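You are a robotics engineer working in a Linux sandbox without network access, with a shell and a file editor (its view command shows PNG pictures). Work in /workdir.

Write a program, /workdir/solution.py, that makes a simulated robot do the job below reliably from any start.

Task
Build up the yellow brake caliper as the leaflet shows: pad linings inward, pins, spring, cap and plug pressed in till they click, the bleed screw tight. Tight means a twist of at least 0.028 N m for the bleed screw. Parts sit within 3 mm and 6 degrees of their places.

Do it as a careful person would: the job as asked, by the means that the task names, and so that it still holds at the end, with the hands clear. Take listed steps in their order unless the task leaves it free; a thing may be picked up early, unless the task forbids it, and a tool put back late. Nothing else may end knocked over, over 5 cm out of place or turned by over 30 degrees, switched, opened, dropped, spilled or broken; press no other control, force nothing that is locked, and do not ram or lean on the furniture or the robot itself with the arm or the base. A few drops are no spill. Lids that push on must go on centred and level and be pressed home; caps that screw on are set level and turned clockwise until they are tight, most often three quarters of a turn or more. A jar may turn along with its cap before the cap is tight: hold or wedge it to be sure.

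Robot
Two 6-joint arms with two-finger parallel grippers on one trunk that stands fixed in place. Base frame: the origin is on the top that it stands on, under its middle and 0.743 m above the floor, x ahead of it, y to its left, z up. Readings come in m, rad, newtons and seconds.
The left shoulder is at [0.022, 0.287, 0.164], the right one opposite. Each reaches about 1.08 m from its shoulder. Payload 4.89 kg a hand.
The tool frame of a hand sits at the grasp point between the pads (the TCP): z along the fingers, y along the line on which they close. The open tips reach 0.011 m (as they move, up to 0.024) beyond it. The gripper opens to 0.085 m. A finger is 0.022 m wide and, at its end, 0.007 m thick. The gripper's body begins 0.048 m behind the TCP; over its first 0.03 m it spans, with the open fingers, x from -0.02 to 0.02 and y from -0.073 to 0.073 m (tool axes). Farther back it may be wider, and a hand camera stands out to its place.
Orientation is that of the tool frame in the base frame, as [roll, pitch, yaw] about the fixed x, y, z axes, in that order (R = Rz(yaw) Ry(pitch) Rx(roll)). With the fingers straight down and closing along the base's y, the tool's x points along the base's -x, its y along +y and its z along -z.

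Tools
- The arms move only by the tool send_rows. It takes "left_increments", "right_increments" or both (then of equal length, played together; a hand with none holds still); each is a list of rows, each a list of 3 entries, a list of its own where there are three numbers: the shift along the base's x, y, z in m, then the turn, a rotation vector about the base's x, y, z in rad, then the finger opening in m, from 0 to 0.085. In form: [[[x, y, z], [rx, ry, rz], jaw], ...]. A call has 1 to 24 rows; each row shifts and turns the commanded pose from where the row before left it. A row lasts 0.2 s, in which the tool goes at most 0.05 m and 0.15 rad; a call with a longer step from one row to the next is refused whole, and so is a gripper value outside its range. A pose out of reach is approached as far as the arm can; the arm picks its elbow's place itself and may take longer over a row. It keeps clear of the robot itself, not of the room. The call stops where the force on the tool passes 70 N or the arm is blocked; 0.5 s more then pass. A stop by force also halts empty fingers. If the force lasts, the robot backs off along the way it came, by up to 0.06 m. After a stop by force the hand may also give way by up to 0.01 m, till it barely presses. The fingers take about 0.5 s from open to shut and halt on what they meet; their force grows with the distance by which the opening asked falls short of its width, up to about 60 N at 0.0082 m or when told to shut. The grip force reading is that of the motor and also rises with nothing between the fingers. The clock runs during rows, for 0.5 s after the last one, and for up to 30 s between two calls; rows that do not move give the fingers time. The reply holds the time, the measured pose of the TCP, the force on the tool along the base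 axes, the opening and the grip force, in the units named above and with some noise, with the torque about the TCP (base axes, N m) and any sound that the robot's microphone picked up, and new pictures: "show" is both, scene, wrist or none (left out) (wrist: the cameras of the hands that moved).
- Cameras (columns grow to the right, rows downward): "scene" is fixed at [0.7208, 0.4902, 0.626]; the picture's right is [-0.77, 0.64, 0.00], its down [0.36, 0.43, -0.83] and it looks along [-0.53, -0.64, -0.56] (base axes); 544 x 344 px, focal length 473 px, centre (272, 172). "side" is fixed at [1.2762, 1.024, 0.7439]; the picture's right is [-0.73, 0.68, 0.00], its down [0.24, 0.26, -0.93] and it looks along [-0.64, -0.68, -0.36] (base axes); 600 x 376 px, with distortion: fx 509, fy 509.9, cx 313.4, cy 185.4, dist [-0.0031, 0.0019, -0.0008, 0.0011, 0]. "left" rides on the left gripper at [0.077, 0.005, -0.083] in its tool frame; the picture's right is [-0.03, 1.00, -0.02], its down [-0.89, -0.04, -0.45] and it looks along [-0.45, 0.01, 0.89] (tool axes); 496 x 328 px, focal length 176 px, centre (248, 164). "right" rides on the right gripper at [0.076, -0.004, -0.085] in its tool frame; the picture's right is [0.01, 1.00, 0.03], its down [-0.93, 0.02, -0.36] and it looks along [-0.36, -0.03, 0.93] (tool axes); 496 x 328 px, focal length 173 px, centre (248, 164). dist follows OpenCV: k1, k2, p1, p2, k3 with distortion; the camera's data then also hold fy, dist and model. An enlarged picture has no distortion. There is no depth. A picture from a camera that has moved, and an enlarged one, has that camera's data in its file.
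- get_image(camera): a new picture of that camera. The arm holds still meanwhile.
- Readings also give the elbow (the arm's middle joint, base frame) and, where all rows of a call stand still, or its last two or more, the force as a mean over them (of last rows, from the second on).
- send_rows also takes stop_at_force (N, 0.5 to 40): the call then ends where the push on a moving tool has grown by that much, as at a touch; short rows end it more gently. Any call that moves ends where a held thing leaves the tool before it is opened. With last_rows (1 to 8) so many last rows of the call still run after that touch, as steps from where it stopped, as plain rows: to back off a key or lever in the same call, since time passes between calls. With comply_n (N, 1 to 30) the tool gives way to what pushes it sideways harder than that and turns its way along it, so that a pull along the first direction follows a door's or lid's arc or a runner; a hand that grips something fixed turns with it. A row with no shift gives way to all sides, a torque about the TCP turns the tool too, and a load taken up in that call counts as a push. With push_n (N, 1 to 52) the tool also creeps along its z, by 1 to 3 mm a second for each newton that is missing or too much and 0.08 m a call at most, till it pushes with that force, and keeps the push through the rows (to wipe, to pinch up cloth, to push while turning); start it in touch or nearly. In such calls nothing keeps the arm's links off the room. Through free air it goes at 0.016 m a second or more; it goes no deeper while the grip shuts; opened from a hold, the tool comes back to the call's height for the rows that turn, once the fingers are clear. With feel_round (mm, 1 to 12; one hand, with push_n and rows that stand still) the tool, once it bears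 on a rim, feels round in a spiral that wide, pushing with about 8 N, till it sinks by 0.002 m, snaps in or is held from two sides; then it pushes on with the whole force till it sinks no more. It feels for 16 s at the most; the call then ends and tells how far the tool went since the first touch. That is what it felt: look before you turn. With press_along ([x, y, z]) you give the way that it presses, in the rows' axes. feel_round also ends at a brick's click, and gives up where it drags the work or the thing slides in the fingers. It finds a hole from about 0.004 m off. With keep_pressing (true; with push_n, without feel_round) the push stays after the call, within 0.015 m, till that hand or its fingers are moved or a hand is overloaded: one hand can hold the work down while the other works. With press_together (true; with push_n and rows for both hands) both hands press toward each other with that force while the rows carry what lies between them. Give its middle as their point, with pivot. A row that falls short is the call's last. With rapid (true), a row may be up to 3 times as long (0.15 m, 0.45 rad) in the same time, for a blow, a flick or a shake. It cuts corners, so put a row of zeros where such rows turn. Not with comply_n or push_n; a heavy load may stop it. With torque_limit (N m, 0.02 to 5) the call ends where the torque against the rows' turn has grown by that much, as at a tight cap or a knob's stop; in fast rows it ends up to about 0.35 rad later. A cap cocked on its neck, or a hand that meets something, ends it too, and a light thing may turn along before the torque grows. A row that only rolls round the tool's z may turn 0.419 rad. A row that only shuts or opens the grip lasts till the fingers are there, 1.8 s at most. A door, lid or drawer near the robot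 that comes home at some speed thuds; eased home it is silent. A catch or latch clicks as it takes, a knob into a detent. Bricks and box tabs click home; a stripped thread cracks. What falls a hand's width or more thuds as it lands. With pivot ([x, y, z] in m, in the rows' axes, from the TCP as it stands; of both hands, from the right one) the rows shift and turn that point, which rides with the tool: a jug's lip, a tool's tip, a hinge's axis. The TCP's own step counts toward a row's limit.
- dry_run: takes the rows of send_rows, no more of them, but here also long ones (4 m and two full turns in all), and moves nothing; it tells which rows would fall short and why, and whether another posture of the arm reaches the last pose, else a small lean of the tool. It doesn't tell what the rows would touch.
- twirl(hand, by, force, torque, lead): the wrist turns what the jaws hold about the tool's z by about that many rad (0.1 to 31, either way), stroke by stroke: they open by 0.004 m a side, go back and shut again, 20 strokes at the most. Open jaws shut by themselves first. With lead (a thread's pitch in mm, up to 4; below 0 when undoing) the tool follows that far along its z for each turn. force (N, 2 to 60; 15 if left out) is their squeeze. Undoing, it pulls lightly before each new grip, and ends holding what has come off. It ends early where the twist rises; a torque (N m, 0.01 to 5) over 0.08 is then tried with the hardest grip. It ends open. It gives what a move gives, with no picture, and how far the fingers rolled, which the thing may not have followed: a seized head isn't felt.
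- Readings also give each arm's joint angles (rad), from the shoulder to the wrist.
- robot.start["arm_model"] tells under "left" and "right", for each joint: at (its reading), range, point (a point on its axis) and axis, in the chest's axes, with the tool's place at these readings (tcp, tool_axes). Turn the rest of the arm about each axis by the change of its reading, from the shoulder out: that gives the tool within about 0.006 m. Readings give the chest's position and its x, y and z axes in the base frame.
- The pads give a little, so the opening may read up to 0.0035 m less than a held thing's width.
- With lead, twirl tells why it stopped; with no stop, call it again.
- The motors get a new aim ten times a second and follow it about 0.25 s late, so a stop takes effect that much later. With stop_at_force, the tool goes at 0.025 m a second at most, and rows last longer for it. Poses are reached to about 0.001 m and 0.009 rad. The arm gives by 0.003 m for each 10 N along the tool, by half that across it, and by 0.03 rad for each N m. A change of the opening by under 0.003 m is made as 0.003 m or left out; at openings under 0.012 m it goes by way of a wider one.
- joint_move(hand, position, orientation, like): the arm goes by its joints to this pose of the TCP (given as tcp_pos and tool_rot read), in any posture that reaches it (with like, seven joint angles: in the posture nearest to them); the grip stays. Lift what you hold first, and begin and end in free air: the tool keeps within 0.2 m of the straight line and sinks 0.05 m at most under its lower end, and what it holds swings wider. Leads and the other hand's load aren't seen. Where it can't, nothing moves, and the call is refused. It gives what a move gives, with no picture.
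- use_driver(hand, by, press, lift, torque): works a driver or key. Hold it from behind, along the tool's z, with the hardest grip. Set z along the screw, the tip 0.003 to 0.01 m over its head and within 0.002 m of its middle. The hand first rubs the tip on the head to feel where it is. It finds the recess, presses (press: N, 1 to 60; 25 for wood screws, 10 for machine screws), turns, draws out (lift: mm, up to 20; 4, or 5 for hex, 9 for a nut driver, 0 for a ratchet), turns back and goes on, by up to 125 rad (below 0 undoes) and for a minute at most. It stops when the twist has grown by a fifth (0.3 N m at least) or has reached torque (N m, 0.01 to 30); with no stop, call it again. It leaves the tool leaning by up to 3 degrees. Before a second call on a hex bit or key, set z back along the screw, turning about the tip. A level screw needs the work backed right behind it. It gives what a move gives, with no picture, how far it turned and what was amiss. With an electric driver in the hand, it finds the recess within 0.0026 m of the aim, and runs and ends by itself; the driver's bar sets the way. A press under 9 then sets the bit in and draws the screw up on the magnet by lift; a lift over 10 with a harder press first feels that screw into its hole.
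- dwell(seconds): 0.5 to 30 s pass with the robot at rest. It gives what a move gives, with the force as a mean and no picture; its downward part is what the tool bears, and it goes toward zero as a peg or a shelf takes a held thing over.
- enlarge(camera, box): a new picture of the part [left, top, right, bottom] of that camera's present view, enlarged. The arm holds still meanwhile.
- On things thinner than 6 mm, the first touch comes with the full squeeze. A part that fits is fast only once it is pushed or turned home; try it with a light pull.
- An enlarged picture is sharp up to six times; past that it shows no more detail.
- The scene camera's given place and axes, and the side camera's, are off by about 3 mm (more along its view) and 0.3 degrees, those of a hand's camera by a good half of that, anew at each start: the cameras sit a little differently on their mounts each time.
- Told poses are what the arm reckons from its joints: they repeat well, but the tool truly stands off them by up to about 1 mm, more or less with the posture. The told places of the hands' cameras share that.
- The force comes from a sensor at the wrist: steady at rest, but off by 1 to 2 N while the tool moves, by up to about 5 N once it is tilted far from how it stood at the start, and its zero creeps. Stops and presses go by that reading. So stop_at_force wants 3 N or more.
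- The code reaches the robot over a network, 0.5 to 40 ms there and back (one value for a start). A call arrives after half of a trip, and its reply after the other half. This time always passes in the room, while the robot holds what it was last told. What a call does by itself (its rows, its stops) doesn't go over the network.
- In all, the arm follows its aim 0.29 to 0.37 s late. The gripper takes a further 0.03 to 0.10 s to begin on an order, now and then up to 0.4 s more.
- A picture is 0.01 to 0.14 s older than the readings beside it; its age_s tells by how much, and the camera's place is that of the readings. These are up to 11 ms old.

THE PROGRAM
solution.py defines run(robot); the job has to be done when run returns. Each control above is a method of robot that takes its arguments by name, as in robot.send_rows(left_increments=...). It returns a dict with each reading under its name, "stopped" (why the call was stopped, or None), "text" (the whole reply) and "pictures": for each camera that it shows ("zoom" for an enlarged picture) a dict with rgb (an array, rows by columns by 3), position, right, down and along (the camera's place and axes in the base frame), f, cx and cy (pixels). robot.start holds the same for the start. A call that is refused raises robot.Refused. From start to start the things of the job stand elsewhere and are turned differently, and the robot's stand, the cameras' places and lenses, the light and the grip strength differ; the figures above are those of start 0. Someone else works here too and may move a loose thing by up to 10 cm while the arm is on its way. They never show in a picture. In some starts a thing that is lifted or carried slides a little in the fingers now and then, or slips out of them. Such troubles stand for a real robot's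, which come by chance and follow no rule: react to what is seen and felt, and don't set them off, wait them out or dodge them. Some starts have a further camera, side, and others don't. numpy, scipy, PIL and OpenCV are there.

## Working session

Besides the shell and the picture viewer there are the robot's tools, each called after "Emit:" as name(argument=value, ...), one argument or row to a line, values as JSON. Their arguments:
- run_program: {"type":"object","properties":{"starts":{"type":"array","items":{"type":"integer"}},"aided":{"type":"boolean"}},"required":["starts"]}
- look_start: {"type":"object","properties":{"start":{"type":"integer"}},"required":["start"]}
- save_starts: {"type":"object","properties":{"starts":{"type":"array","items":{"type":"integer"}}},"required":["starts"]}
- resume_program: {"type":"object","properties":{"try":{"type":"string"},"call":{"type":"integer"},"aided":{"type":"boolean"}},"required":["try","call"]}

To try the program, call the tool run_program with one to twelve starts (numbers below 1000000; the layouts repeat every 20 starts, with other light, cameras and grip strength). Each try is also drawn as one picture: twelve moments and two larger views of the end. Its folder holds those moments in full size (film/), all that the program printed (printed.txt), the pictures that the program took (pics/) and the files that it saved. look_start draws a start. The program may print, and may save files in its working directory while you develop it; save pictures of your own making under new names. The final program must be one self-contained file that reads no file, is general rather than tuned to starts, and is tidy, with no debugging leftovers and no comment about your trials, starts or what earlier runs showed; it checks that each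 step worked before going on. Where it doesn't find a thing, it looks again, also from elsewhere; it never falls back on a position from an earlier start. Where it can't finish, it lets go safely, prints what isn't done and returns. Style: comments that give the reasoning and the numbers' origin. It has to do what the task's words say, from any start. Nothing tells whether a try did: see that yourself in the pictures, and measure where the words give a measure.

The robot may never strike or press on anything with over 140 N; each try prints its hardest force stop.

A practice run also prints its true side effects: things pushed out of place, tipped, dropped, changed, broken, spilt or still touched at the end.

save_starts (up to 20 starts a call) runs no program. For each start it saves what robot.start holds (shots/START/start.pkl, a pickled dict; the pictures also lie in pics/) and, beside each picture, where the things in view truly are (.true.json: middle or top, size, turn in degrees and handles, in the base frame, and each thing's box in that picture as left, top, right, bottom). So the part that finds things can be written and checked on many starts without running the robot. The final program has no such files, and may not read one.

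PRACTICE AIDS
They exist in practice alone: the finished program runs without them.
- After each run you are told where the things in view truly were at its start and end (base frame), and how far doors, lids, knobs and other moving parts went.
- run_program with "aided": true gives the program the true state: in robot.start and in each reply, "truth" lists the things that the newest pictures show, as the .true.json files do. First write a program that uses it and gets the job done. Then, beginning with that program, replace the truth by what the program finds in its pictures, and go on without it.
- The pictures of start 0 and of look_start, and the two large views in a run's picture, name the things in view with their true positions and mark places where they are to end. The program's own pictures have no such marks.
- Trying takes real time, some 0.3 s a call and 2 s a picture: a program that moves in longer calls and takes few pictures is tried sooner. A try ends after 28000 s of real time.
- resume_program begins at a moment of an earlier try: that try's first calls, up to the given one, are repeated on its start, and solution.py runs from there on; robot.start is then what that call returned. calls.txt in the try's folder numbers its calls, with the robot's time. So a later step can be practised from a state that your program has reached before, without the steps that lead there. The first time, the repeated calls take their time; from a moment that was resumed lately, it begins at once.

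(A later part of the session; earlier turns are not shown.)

Emit:
run_program(
  starts=[436,437,438,439,440,441,442,443,444,445,446,447],
)

```text
start 436: the program ran to its end; ended at 695 s after 478 calls; force stops 0; side effects: none; picture: runs/075_start436/film.png
truly, at the start (base frame, m): caliper pad middle [0.461, -0.414, 0.044], turned 76.0 degrees; caliper pad middle [0.394, -0.397, 0.044], turned 76.0 degrees; pad pin middle [0.508, 0.031, 0.026], turned 62.0 degrees; pad pin middle [0.531, 0.074, 0.026], turned 62.0 degrees; pad spring middle [0.293, -0.36, 0.007], turned 102.0 degrees; bleed screw middle [0.51, 0.142, 0.018], turned -51.0 degrees; dust cap middle [0.555, 0.09, 0.021], turned 157.0 degrees; inlet plug middle [0.534, 0.185, 0.015], turned 0.0 degrees; pad rack middle [0.428, -0.406, 0.008], turned 76.0 degrees; small parts block middle [0.537, 0.099, 0.01], turned 62.0 degrees; leaflet middle [0.217, -0.005, 0.129], turned 75.0 degrees
truly, at the end (base frame, m): caliper pad middle [0.508, -0.155, 0.064], turned -96.0 degrees; caliper pad middle [0.47, -0.15, 0.064], turned 83.0 degrees; pad pin middle [0.499, -0.131, 0.092], turned 83.0 degrees; pad pin middle [0.492, -0.177, 0.092], turned 83.0 degrees; pad spring middle [0.489, -0.153, 0.102], turned 84.0 degrees; bleed screw middle [0.451, -0.093, 0.103], turned -87.0 degrees; dust cap middle [0.451, -0.093, 0.116], turned 148.0 degrees; inlet plug middle [0.437, -0.202, 0.1], turned -75.0 degrees
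front pad: stopped in row 11 (left hand): the held thing left the tool; the commanded pose is now the measured one
spring: it is no longer where it was seen

start 437: the program ran to its end; ended at 682 s after 488 calls; force stops 0; side effects: none; picture: runs/075_start437/film.png
truly, at the start (base frame, m): caliper pad middle [0.534, -0.303, 0.047], turned 113.0 degrees; caliper pad middle [0.473, -0.328, 0.047], turned 113.0 degrees; pad pin middle [0.524, 0.083, 0.029], turned 121.0 degrees; pad pin middle [0.5, 0.123, 0.029], turned 121.0 degrees; pad spring middle [0.271, -0.294, 0.011], turned 126.0 degrees; bleed screw middle [0.435, 0.139, 0.022], turned 71.0 degrees; dust cap middle [0.495, 0.155, 0.024], turned -11.0 degrees; inlet plug middle [0.411, 0.179, 0.019], turned -136.0 degrees; small parts block middle [0.483, 0.14, 0.014], turned 121.0 degrees; pad rack middle [0.503, -0.315, 0.012], turned 113.0 degrees; leaflet middle [0.225, 0.054, 0.123], turned 86.0 degrees
truly, at the end (base frame, m): caliper pad middle [0.454, -0.094, 0.065], turned 95.0 degrees; caliper pad middle [0.49, -0.092, 0.065], turned -85.0 degrees; pad pin middle [0.479, -0.115, 0.092], turned 95.0 degrees; pad pin middle [0.475, -0.07, 0.092], turned 95.0 degrees; pad spring middle [0.471, -0.093, 0.102], turned 95.0 degrees; bleed screw middle [0.424, -0.044, 0.103], turned 130.0 degrees; dust cap middle [0.424, -0.044, 0.115], turned -6.0 degrees; inlet plug middle [0.433, -0.149, 0.1], turned -161.0 degrees
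spring: stopped in row 9 (left hand): the held thing left the tool; the commanded pose is now the measured one
spring: the fingers missed it

start 438: the program ran to its end; ended at 503 s after 394 calls; force stops 0; side effects: none; picture: runs/075_start438/film.png
truly, at the start (base frame, m): caliper pad middle [0.525, -0.376, 0.04], turned -81.0 degrees; caliper pad middle [0.46, -0.386, 0.04], turned -81.0 degrees; pad pin middle [0.546, 0.103, 0.023], turned 75.0 degrees; pad pin middle [0.558, 0.148, 0.023], turned 75.0 degrees; pad spring middle [0.332, -0.355, 0.005], turned 94.0 degrees; bleed screw middle [0.524, 0.206, 0.015], turned -67.0 degrees; dust cap middle [0.595, 0.198, 0.018], turned -100.0 degrees; inlet plug middle [0.537, 0.251, 0.013], turned -65.0 degrees; pad rack middle [0.493, -0.38, 0.006], turned 99.0 degrees; small parts block middle [0.559, 0.172, 0.008], turned 75.0 degrees; leaflet middle [0.299, -0.012, 0.12], turned 80.0 degrees
truly, at the end (base frame, m): caliper pad middle [0.48, -0.146, 0.059], turned 86.0 degrees; caliper pad middle [0.517, -0.149, 0.059], turned -94.0 degrees; pad pin middle [0.504, -0.171, 0.086], turned 86.0 degrees; pad pin middle [0.506, -0.126, 0.086], turned 86.0 degrees; pad spring middle [0.498, -0.148, 0.095], turned 87.0 degrees; bleed screw middle [0.459, -0.093, 0.096], turned 33.0 degrees; dust cap middle [0.459, -0.093, 0.108], turned -116.0 degrees; inlet plug middle [0.452, -0.197, 0.094], turned -100.0 degrees

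start 439: the program ran to its end; ended at 659 s after 501 calls; force stops 0; side effects: none; picture: runs/075_start439/film.png
truly, at the start (base frame, m): caliper pad middle [0.123, 0.279, 0.046], turned 81.0 degrees; caliper pad middle [0.189, 0.269, 0.046], turned 81.0 degrees; pad pin middle [0.115, -0.146, 0.028], turned -126.0 degrees; pad pin middle [0.088, -0.185, 0.028], turned -126.0 degrees; pad spring middle [0.263, 0.106, 0.01], turned -94.0 degrees; bleed screw middle [0.099, -0.251, 0.021], turned -116.0 degrees; dust cap middle [0.031, -0.193, 0.023], turned 76.0 degrees; inlet plug middle [0.072, -0.29, 0.018], turned 130.0 degrees; leaflet middle [0.423, -0.178, 0.131], turned -110.0 degrees; brake cleaner can middle [0.643, 0.477, 0.111], turned -88.0 degrees
truly, at the end (base frame, m): caliper pad middle [0.122, 0.032, 0.065], turned 84.0 degrees; caliper pad middle [0.16, 0.028, 0.065], turned -96.0 degrees; pad pin middle [0.137, 0.053, 0.092], turned -96.0 degrees; pad pin middle [0.132, 0.008, 0.092], turned -96.0 degrees; pad spring middle [0.14, 0.03, 0.101], turned -96.0 degrees; bleed screw middle [0.178, -0.027, 0.102], turned 89.0 degrees; dust cap middle [0.178, -0.027, 0.114], turned 82.0 degrees; inlet plug middle [0.189, 0.078, 0.1], turned 162.0 degrees
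inlet plug: the left hand cannot get down to it this way

start 440: the program ran to its end; ended at 660 s after 506 calls; force stops 0; side effects: none; picture: runs/075_start440/film.png
truly, at the start (base frame, m): caliper pad middle [0.265, -0.225, 0.045], turned -86.0 degrees; caliper pad middle [0.201, -0.229, 0.045], turned -86.0 degrees; pad pin middle [0.221, 0.107, 0.028], turned 101.0 degrees; pad pin middle [0.213, 0.152, 0.028], turned 101.0 degrees; pad spring middle [0.107, -0.208, 0.01], turned 99.0 degrees; bleed screw middle [0.157, 0.188, 0.02], turned -94.0 degrees; dust cap middle [0.242, 0.215, 0.023], turned 117.0 degrees; inlet plug middle [0.149, 0.234, 0.018], turned -12.0 degrees
truly, at the end (base frame, m): caliper pad middle [0.182, -0.048, 0.063], turned -89.0 degrees; caliper pad middle [0.145, -0.049, 0.063], turned 92.0 degrees; pad pin middle [0.169, -0.026, 0.09], turned 92.0 degrees; pad pin middle [0.171, -0.071, 0.09], turned 92.0 degrees; pad spring middle [0.164, -0.049, 0.099], turned 92.0 degrees; bleed screw middle [0.12, 0.002, 0.1], turned -96.0 degrees; dust cap middle [0.12, 0.002, 0.112], turned 99.0 degrees; inlet plug middle [0.124, -0.102, 0.097], turned -20.0 degrees
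front pad: stopped in row 4 (left hand): the held thing left the tool; the commanded pose is now the measured one
front pad: the fingers met something on their way down

start 441: the program ran to its end; ended at 545 s after 403 calls; force stops 0; side effects: none; picture: runs/075_start441/film.png
truly, at the start (base frame, m): caliper pad middle [0.505, -0.252, 0.044], turned 100.0 degrees; caliper pad middle [0.437, -0.264, 0.044], turned 100.0 degrees; pad pin middle [0.455, 0.154, 0.026], turned 91.0 degrees; pad pin middle [0.455, 0.203, 0.026], turned 91.0 degrees; pad spring middle [0.358, -0.312, 0.007], turned 87.0 degrees; bleed screw middle [0.404, 0.251, 0.018], turned 59.0 degrees; dust cap middle [0.471, 0.238, 0.021], turned 76.0 degrees; inlet plug middle [0.403, 0.3, 0.015], turned -172.0 degrees; pad rack middle [0.471, -0.258, 0.008], turned 100.0 degrees; small parts block middle [0.448, 0.227, 0.01], turned 91.0 degrees; leaflet middle [0.209, 0.017, 0.129], turned 96.0 degrees
truly, at the end (base frame, m): caliper pad middle [0.482, -0.054, 0.064], turned 97.0 degrees; caliper pad middle [0.521, -0.05, 0.064], turned -83.0 degrees; pad pin middle [0.505, -0.028, 0.092], turned 97.0 degrees; pad pin middle [0.511, -0.074, 0.092], turned 97.0 degrees; pad spring middle [0.502, -0.052, 0.102], turned 97.0 degrees; bleed screw middle [0.45, -0.003, 0.103], turned 16.0 degrees; dust cap middle [0.45, -0.003, 0.115], turned 68.0 degrees; inlet plug middle [0.463, -0.112, 0.1], turned 164.0 degrees

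start 442: the program ran to its end; ended at 514 s after 417 calls; force stops 0; side effects: none; picture: runs/075_start442/film.png
truly, at the start (base frame, m): caliper pad middle [0.452, -0.355, 0.044], turned 127.0 degrees; caliper pad middle [0.399, -0.395, 0.044], turned 127.0 degrees; pad pin middle [0.564, 0.041, 0.026], turned 125.0 degrees; pad pin middle [0.537, 0.08, 0.026], turned 125.0 degrees; pad spring middle [0.376, -0.259, 0.008], turned 113.0 degrees; bleed screw middle [0.47, 0.092, 0.019], turned 55.0 degrees; dust cap middle [0.506, 0.131, 0.021], turned 46.0 degrees; inlet plug middle [0.443, 0.131, 0.016], turned 153.0 degrees; leaflet middle [0.175, -0.053, 0.12], turned 88.0 degrees; small parts block middle [0.519, 0.097, 0.011], turned 125.0 degrees; pad rack middle [0.426, -0.375, 0.009], turned 127.0 degrees
truly, at the end (base frame, m): caliper pad middle [0.45, -0.153, 0.063], turned 91.0 degrees; caliper pad middle [0.486, -0.151, 0.063], turned -89.0 degrees; pad pin middle [0.473, -0.129, 0.09], turned 91.0 degrees; pad pin middle [0.474, -0.175, 0.09], turned 91.0 degrees; pad spring middle [0.468, -0.152, 0.1], turned 91.0 degrees; bleed screw middle [0.423, -0.1, 0.101], turned -138.0 degrees; dust cap middle [0.423, -0.1, 0.113], turned 30.0 degrees; inlet plug middle [0.425, -0.207, 0.098], turned 119.0 degrees

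start 443: the program ran to its end; ended at 678 s after 529 calls; force stops 0; side effects: none; picture: runs/075_start443/film.png
truly, at the start (base frame, m): caliper pad middle [0.066, 0.225, 0.047], turned -52.0 degrees; caliper pad middle [0.12, 0.266, 0.047], turned -52.0 degrees; pad pin middle [0.129, -0.152, 0.029], turned -78.0 degrees; pad pin middle [0.139, -0.2, 0.029], turned -78.0 degrees; pad spring middle [0.265, 0.158, 0.01], turned -86.0 degrees; bleed screw middle [0.198, -0.237, 0.021], turned -24.0 degrees; dust cap middle [0.107, -0.25, 0.024], turned -46.0 degrees; inlet plug middle [0.208, -0.285, 0.018], turned -5.0 degrees; leaflet middle [0.494, 0.128, 0.13], turned -103.0 degrees
truly, at the end (base frame, m): caliper pad middle [0.113, 0.049, 0.066], turned 95.0 degrees; caliper pad middle [0.152, 0.052, 0.066], turned -85.0 degrees; pad pin middle [0.128, 0.027, 0.094], turned -86.0 degrees; pad pin middle [0.125, 0.073, 0.094], turned -85.0 degrees; pad spring middle [0.132, 0.051, 0.104], turned -85.0 degrees; bleed screw middle [0.182, 0.0, 0.105], turned -68.0 degrees; dust cap middle [0.182, 0.0, 0.118], turned -28.0 degrees; inlet plug middle [0.172, 0.109, 0.102], turned 17.0 degrees

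start 444: the program ran to its end; ended at 597 s after 465 calls; force stops 0; side effects: none; picture: runs/075_start444/film.png
truly, at the start (base frame, m): caliper pad middle [0.182, -0.267, 0.045], turned -98.0 degrees; caliper pad middle [0.116, -0.258, 0.045], turned -98.0 degrees; pad pin middle [0.095, 0.166, 0.028], turned 97.0 degrees; pad pin middle [0.089, 0.213, 0.028], turned 97.0 degrees; pad spring middle [0.03, -0.254, 0.009], turned 91.0 degrees; dust cap middle [0.128, 0.26, 0.022], turned 99.0 degrees; inlet plug middle [0.029, 0.301, 0.017], turned -125.0 degrees; pad rack middle [0.149, -0.263, 0.01], turned 82.0 degrees
truly, at the end (base frame, m): caliper pad middle [0.117, -0.043, 0.064], turned 94.0 degrees; caliper pad middle [0.154, -0.041, 0.064], turned -87.0 degrees; pad pin middle [0.143, -0.064, 0.091], turned 93.0 degrees; pad pin middle [0.14, -0.019, 0.091], turned 94.0 degrees; pad spring middle [0.135, -0.042, 0.101], turned 93.0 degrees; bleed screw middle [0.089, 0.009, 0.102], turned -148.0 degrees; dust cap middle [0.089, 0.009, 0.114], turned 100.0 degrees; inlet plug middle [0.095, -0.097, 0.099], turned -159.0 degrees
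front pad: stopped in row 5 (left hand): the held thing left the tool; the commanded pose is now the measured one

start 445: the program ran to its end; ended at 538 s after 428 calls; force stops 0; side effects: none; picture: runs/075_start445/film.png
truly, at the start (base frame, m): caliper pad middle [0.513, -0.416, 0.045], turned 80.0 degrees; caliper pad middle [0.446, -0.405, 0.045], turned 80.0 degrees; pad pin middle [0.531, 0.084, 0.027], turned 91.0 degrees; pad pin middle [0.529, 0.132, 0.027], turned 91.0 degrees; pad spring middle [0.346, -0.381, 0.009], turned 85.0 degrees; bleed screw middle [0.478, 0.18, 0.019], turned 103.0 degrees; dust cap middle [0.562, 0.166, 0.022], turned -71.0 degrees; inlet plug middle [0.477, 0.228, 0.017], turned -113.0 degrees; leaflet middle [0.284, 0.026, 0.12], turned 77.0 degrees; small parts block middle [0.523, 0.156, 0.012], turned 91.0 degrees; pad rack middle [0.479, -0.41, 0.01], turned 80.0 degrees
truly, at the end (base frame, m): caliper pad middle [0.469, -0.128, 0.065], turned 86.0 degrees; caliper pad middle [0.507, -0.131, 0.065], turned -94.0 degrees; pad pin middle [0.495, -0.106, 0.093], turned 86.0 degrees; pad pin middle [0.492, -0.153, 0.093], turned 86.0 degrees; pad spring middle [0.488, -0.129, 0.102], turned 86.0 degrees; bleed screw middle [0.447, -0.072, 0.104], turned -172.0 degrees; dust cap middle [0.447, -0.072, 0.116], turned -105.0 degrees; inlet plug middle [0.44, -0.181, 0.101], turned -148.0 degrees

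start 446: the program ran to its end; ended at 622 s after 460 calls; force stops 0; side effects: none; picture: runs/075_start446/film.png
truly, at the start (base frame, m): caliper pad middle [0.054, 0.135, 0.044], turned 90.0 degrees; caliper pad middle [0.123, 0.135, 0.044], turned 90.0 degrees; pad pin middle [0.221, -0.234, 0.025], turned -83.0 degrees; pad pin middle [0.227, -0.283, 0.025], turned -83.0 degrees; pad spring middle [0.194, 0.23, 0.006], turned -93.0 degrees; bleed screw middle [0.283, -0.326, 0.017], turned -40.0 degrees; dust cap middle [0.198, -0.328, 0.02], turned -157.0 degrees; inlet plug middle [0.29, -0.376, 0.015], turned -92.0 degrees; leaflet middle [0.44, -0.158, 0.129], turned -90.0 degrees; brake cleaner can middle [0.564, 0.404, 0.108], turned -78.0 degrees; copper paste tub middle [0.602, -0.892, 0.043], turned -82.0 degrees
truly, at the end (base frame, m): caliper pad middle [0.154, -0.053, 0.064], turned -91.0 degrees; caliper pad middle [0.115, -0.051, 0.064], turned 90.0 degrees; pad pin middle [0.128, -0.028, 0.092], turned -91.0 degrees; pad pin middle [0.128, -0.076, 0.092], turned -91.0 degrees; pad spring middle [0.134, -0.052, 0.102], turned -91.0 degrees; bleed screw middle [0.179, -0.108, 0.103], turned -15.0 degrees; dust cap middle [0.179, -0.108, 0.116], turned -160.0 degrees; inlet plug middle [0.181, 0.003, 0.1], turned -100.0 degrees

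start 447: the program ran to its end; ended at 557 s after 395 calls; force stops 0; side effects: none; picture: runs/075_start447/film.png
truly, at the start (base frame, m): caliper pad middle [0.51, -0.217, 0.042], turned 116.0 degrees; caliper pad middle [0.449, -0.247, 0.042], turned 116.0 degrees; pad pin middle [0.307, 0.134, 0.024], turned 126.0 degrees; pad pin middle [0.279, 0.173, 0.024], turned 126.0 degrees; pad spring middle [0.312, -0.215, 0.005], turned 114.0 degrees; bleed screw middle [0.21, 0.183, 0.016], turned -77.0 degrees; dust cap middle [0.265, 0.249, 0.019], turned -33.0 degrees; inlet plug middle [0.181, 0.222, 0.013], turned -127.0 degrees; pad rack middle [0.48, -0.232, 0.006], turned 116.0 degrees; leaflet middle [0.183, -0.263, 0.121], turned 124.0 degrees
truly, at the end (base frame, m): caliper pad middle [0.329, -0.041, 0.061], turned 130.0 degrees; caliper pad middle [0.357, -0.017, 0.061], turned -49.0 degrees; pad pin middle [0.363, -0.042, 0.089], turned 130.0 degrees; pad pin middle [0.332, -0.007, 0.089], turned 131.0 degrees; pad spring middle [0.343, -0.029, 0.099], turned 130.0 degrees; bleed screw middle [0.273, -0.016, 0.1], turned -94.0 degrees; dust cap middle [0.273, -0.016, 0.112], turned -37.0 degrees; inlet plug middle [0.344, -0.099, 0.097], turned -152.0 degrees
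```

```bash
cd /workdir && cmp solution.py dev/final075.txt && echo same && python - <<'EOF'
import glob,cv2,numpy as np
rows=[]
for s in (436,437,440,444):
    fs=sorted(glob.glob(f'runs/075_start{s}/pics/*_zoom.png'),key=lambda f:int(f.split('/')[-1].split('_')[0]))[-2:]
    col=[]
    for f in fs:
        im=cv2.imread(f); k=min(380/im.shape[1],260/im.shape[0]); im=cv2.resize(im,None,fx=k,fy=k); o=np.zeros((260,380,3),np.uint8); o[:im.shape[0],:im.shape[1]]=im[:260,:380]
        cv2.putText(o,str(s),(4,250),0,0.6,(255,0,255),2); col.append(o)
    rows.append(np.vstack(col))
cv2.imwrite('v/m.png',np.hstack(rows))
EOF
```

```text
same
```

View /workdir/v/m.png

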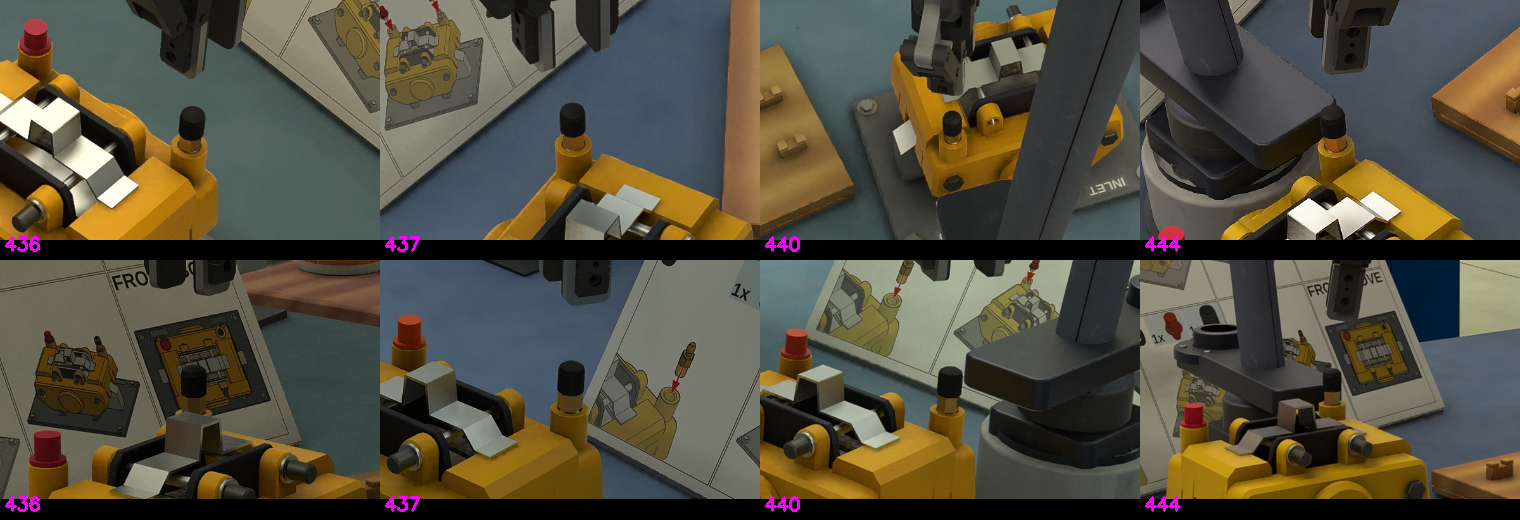

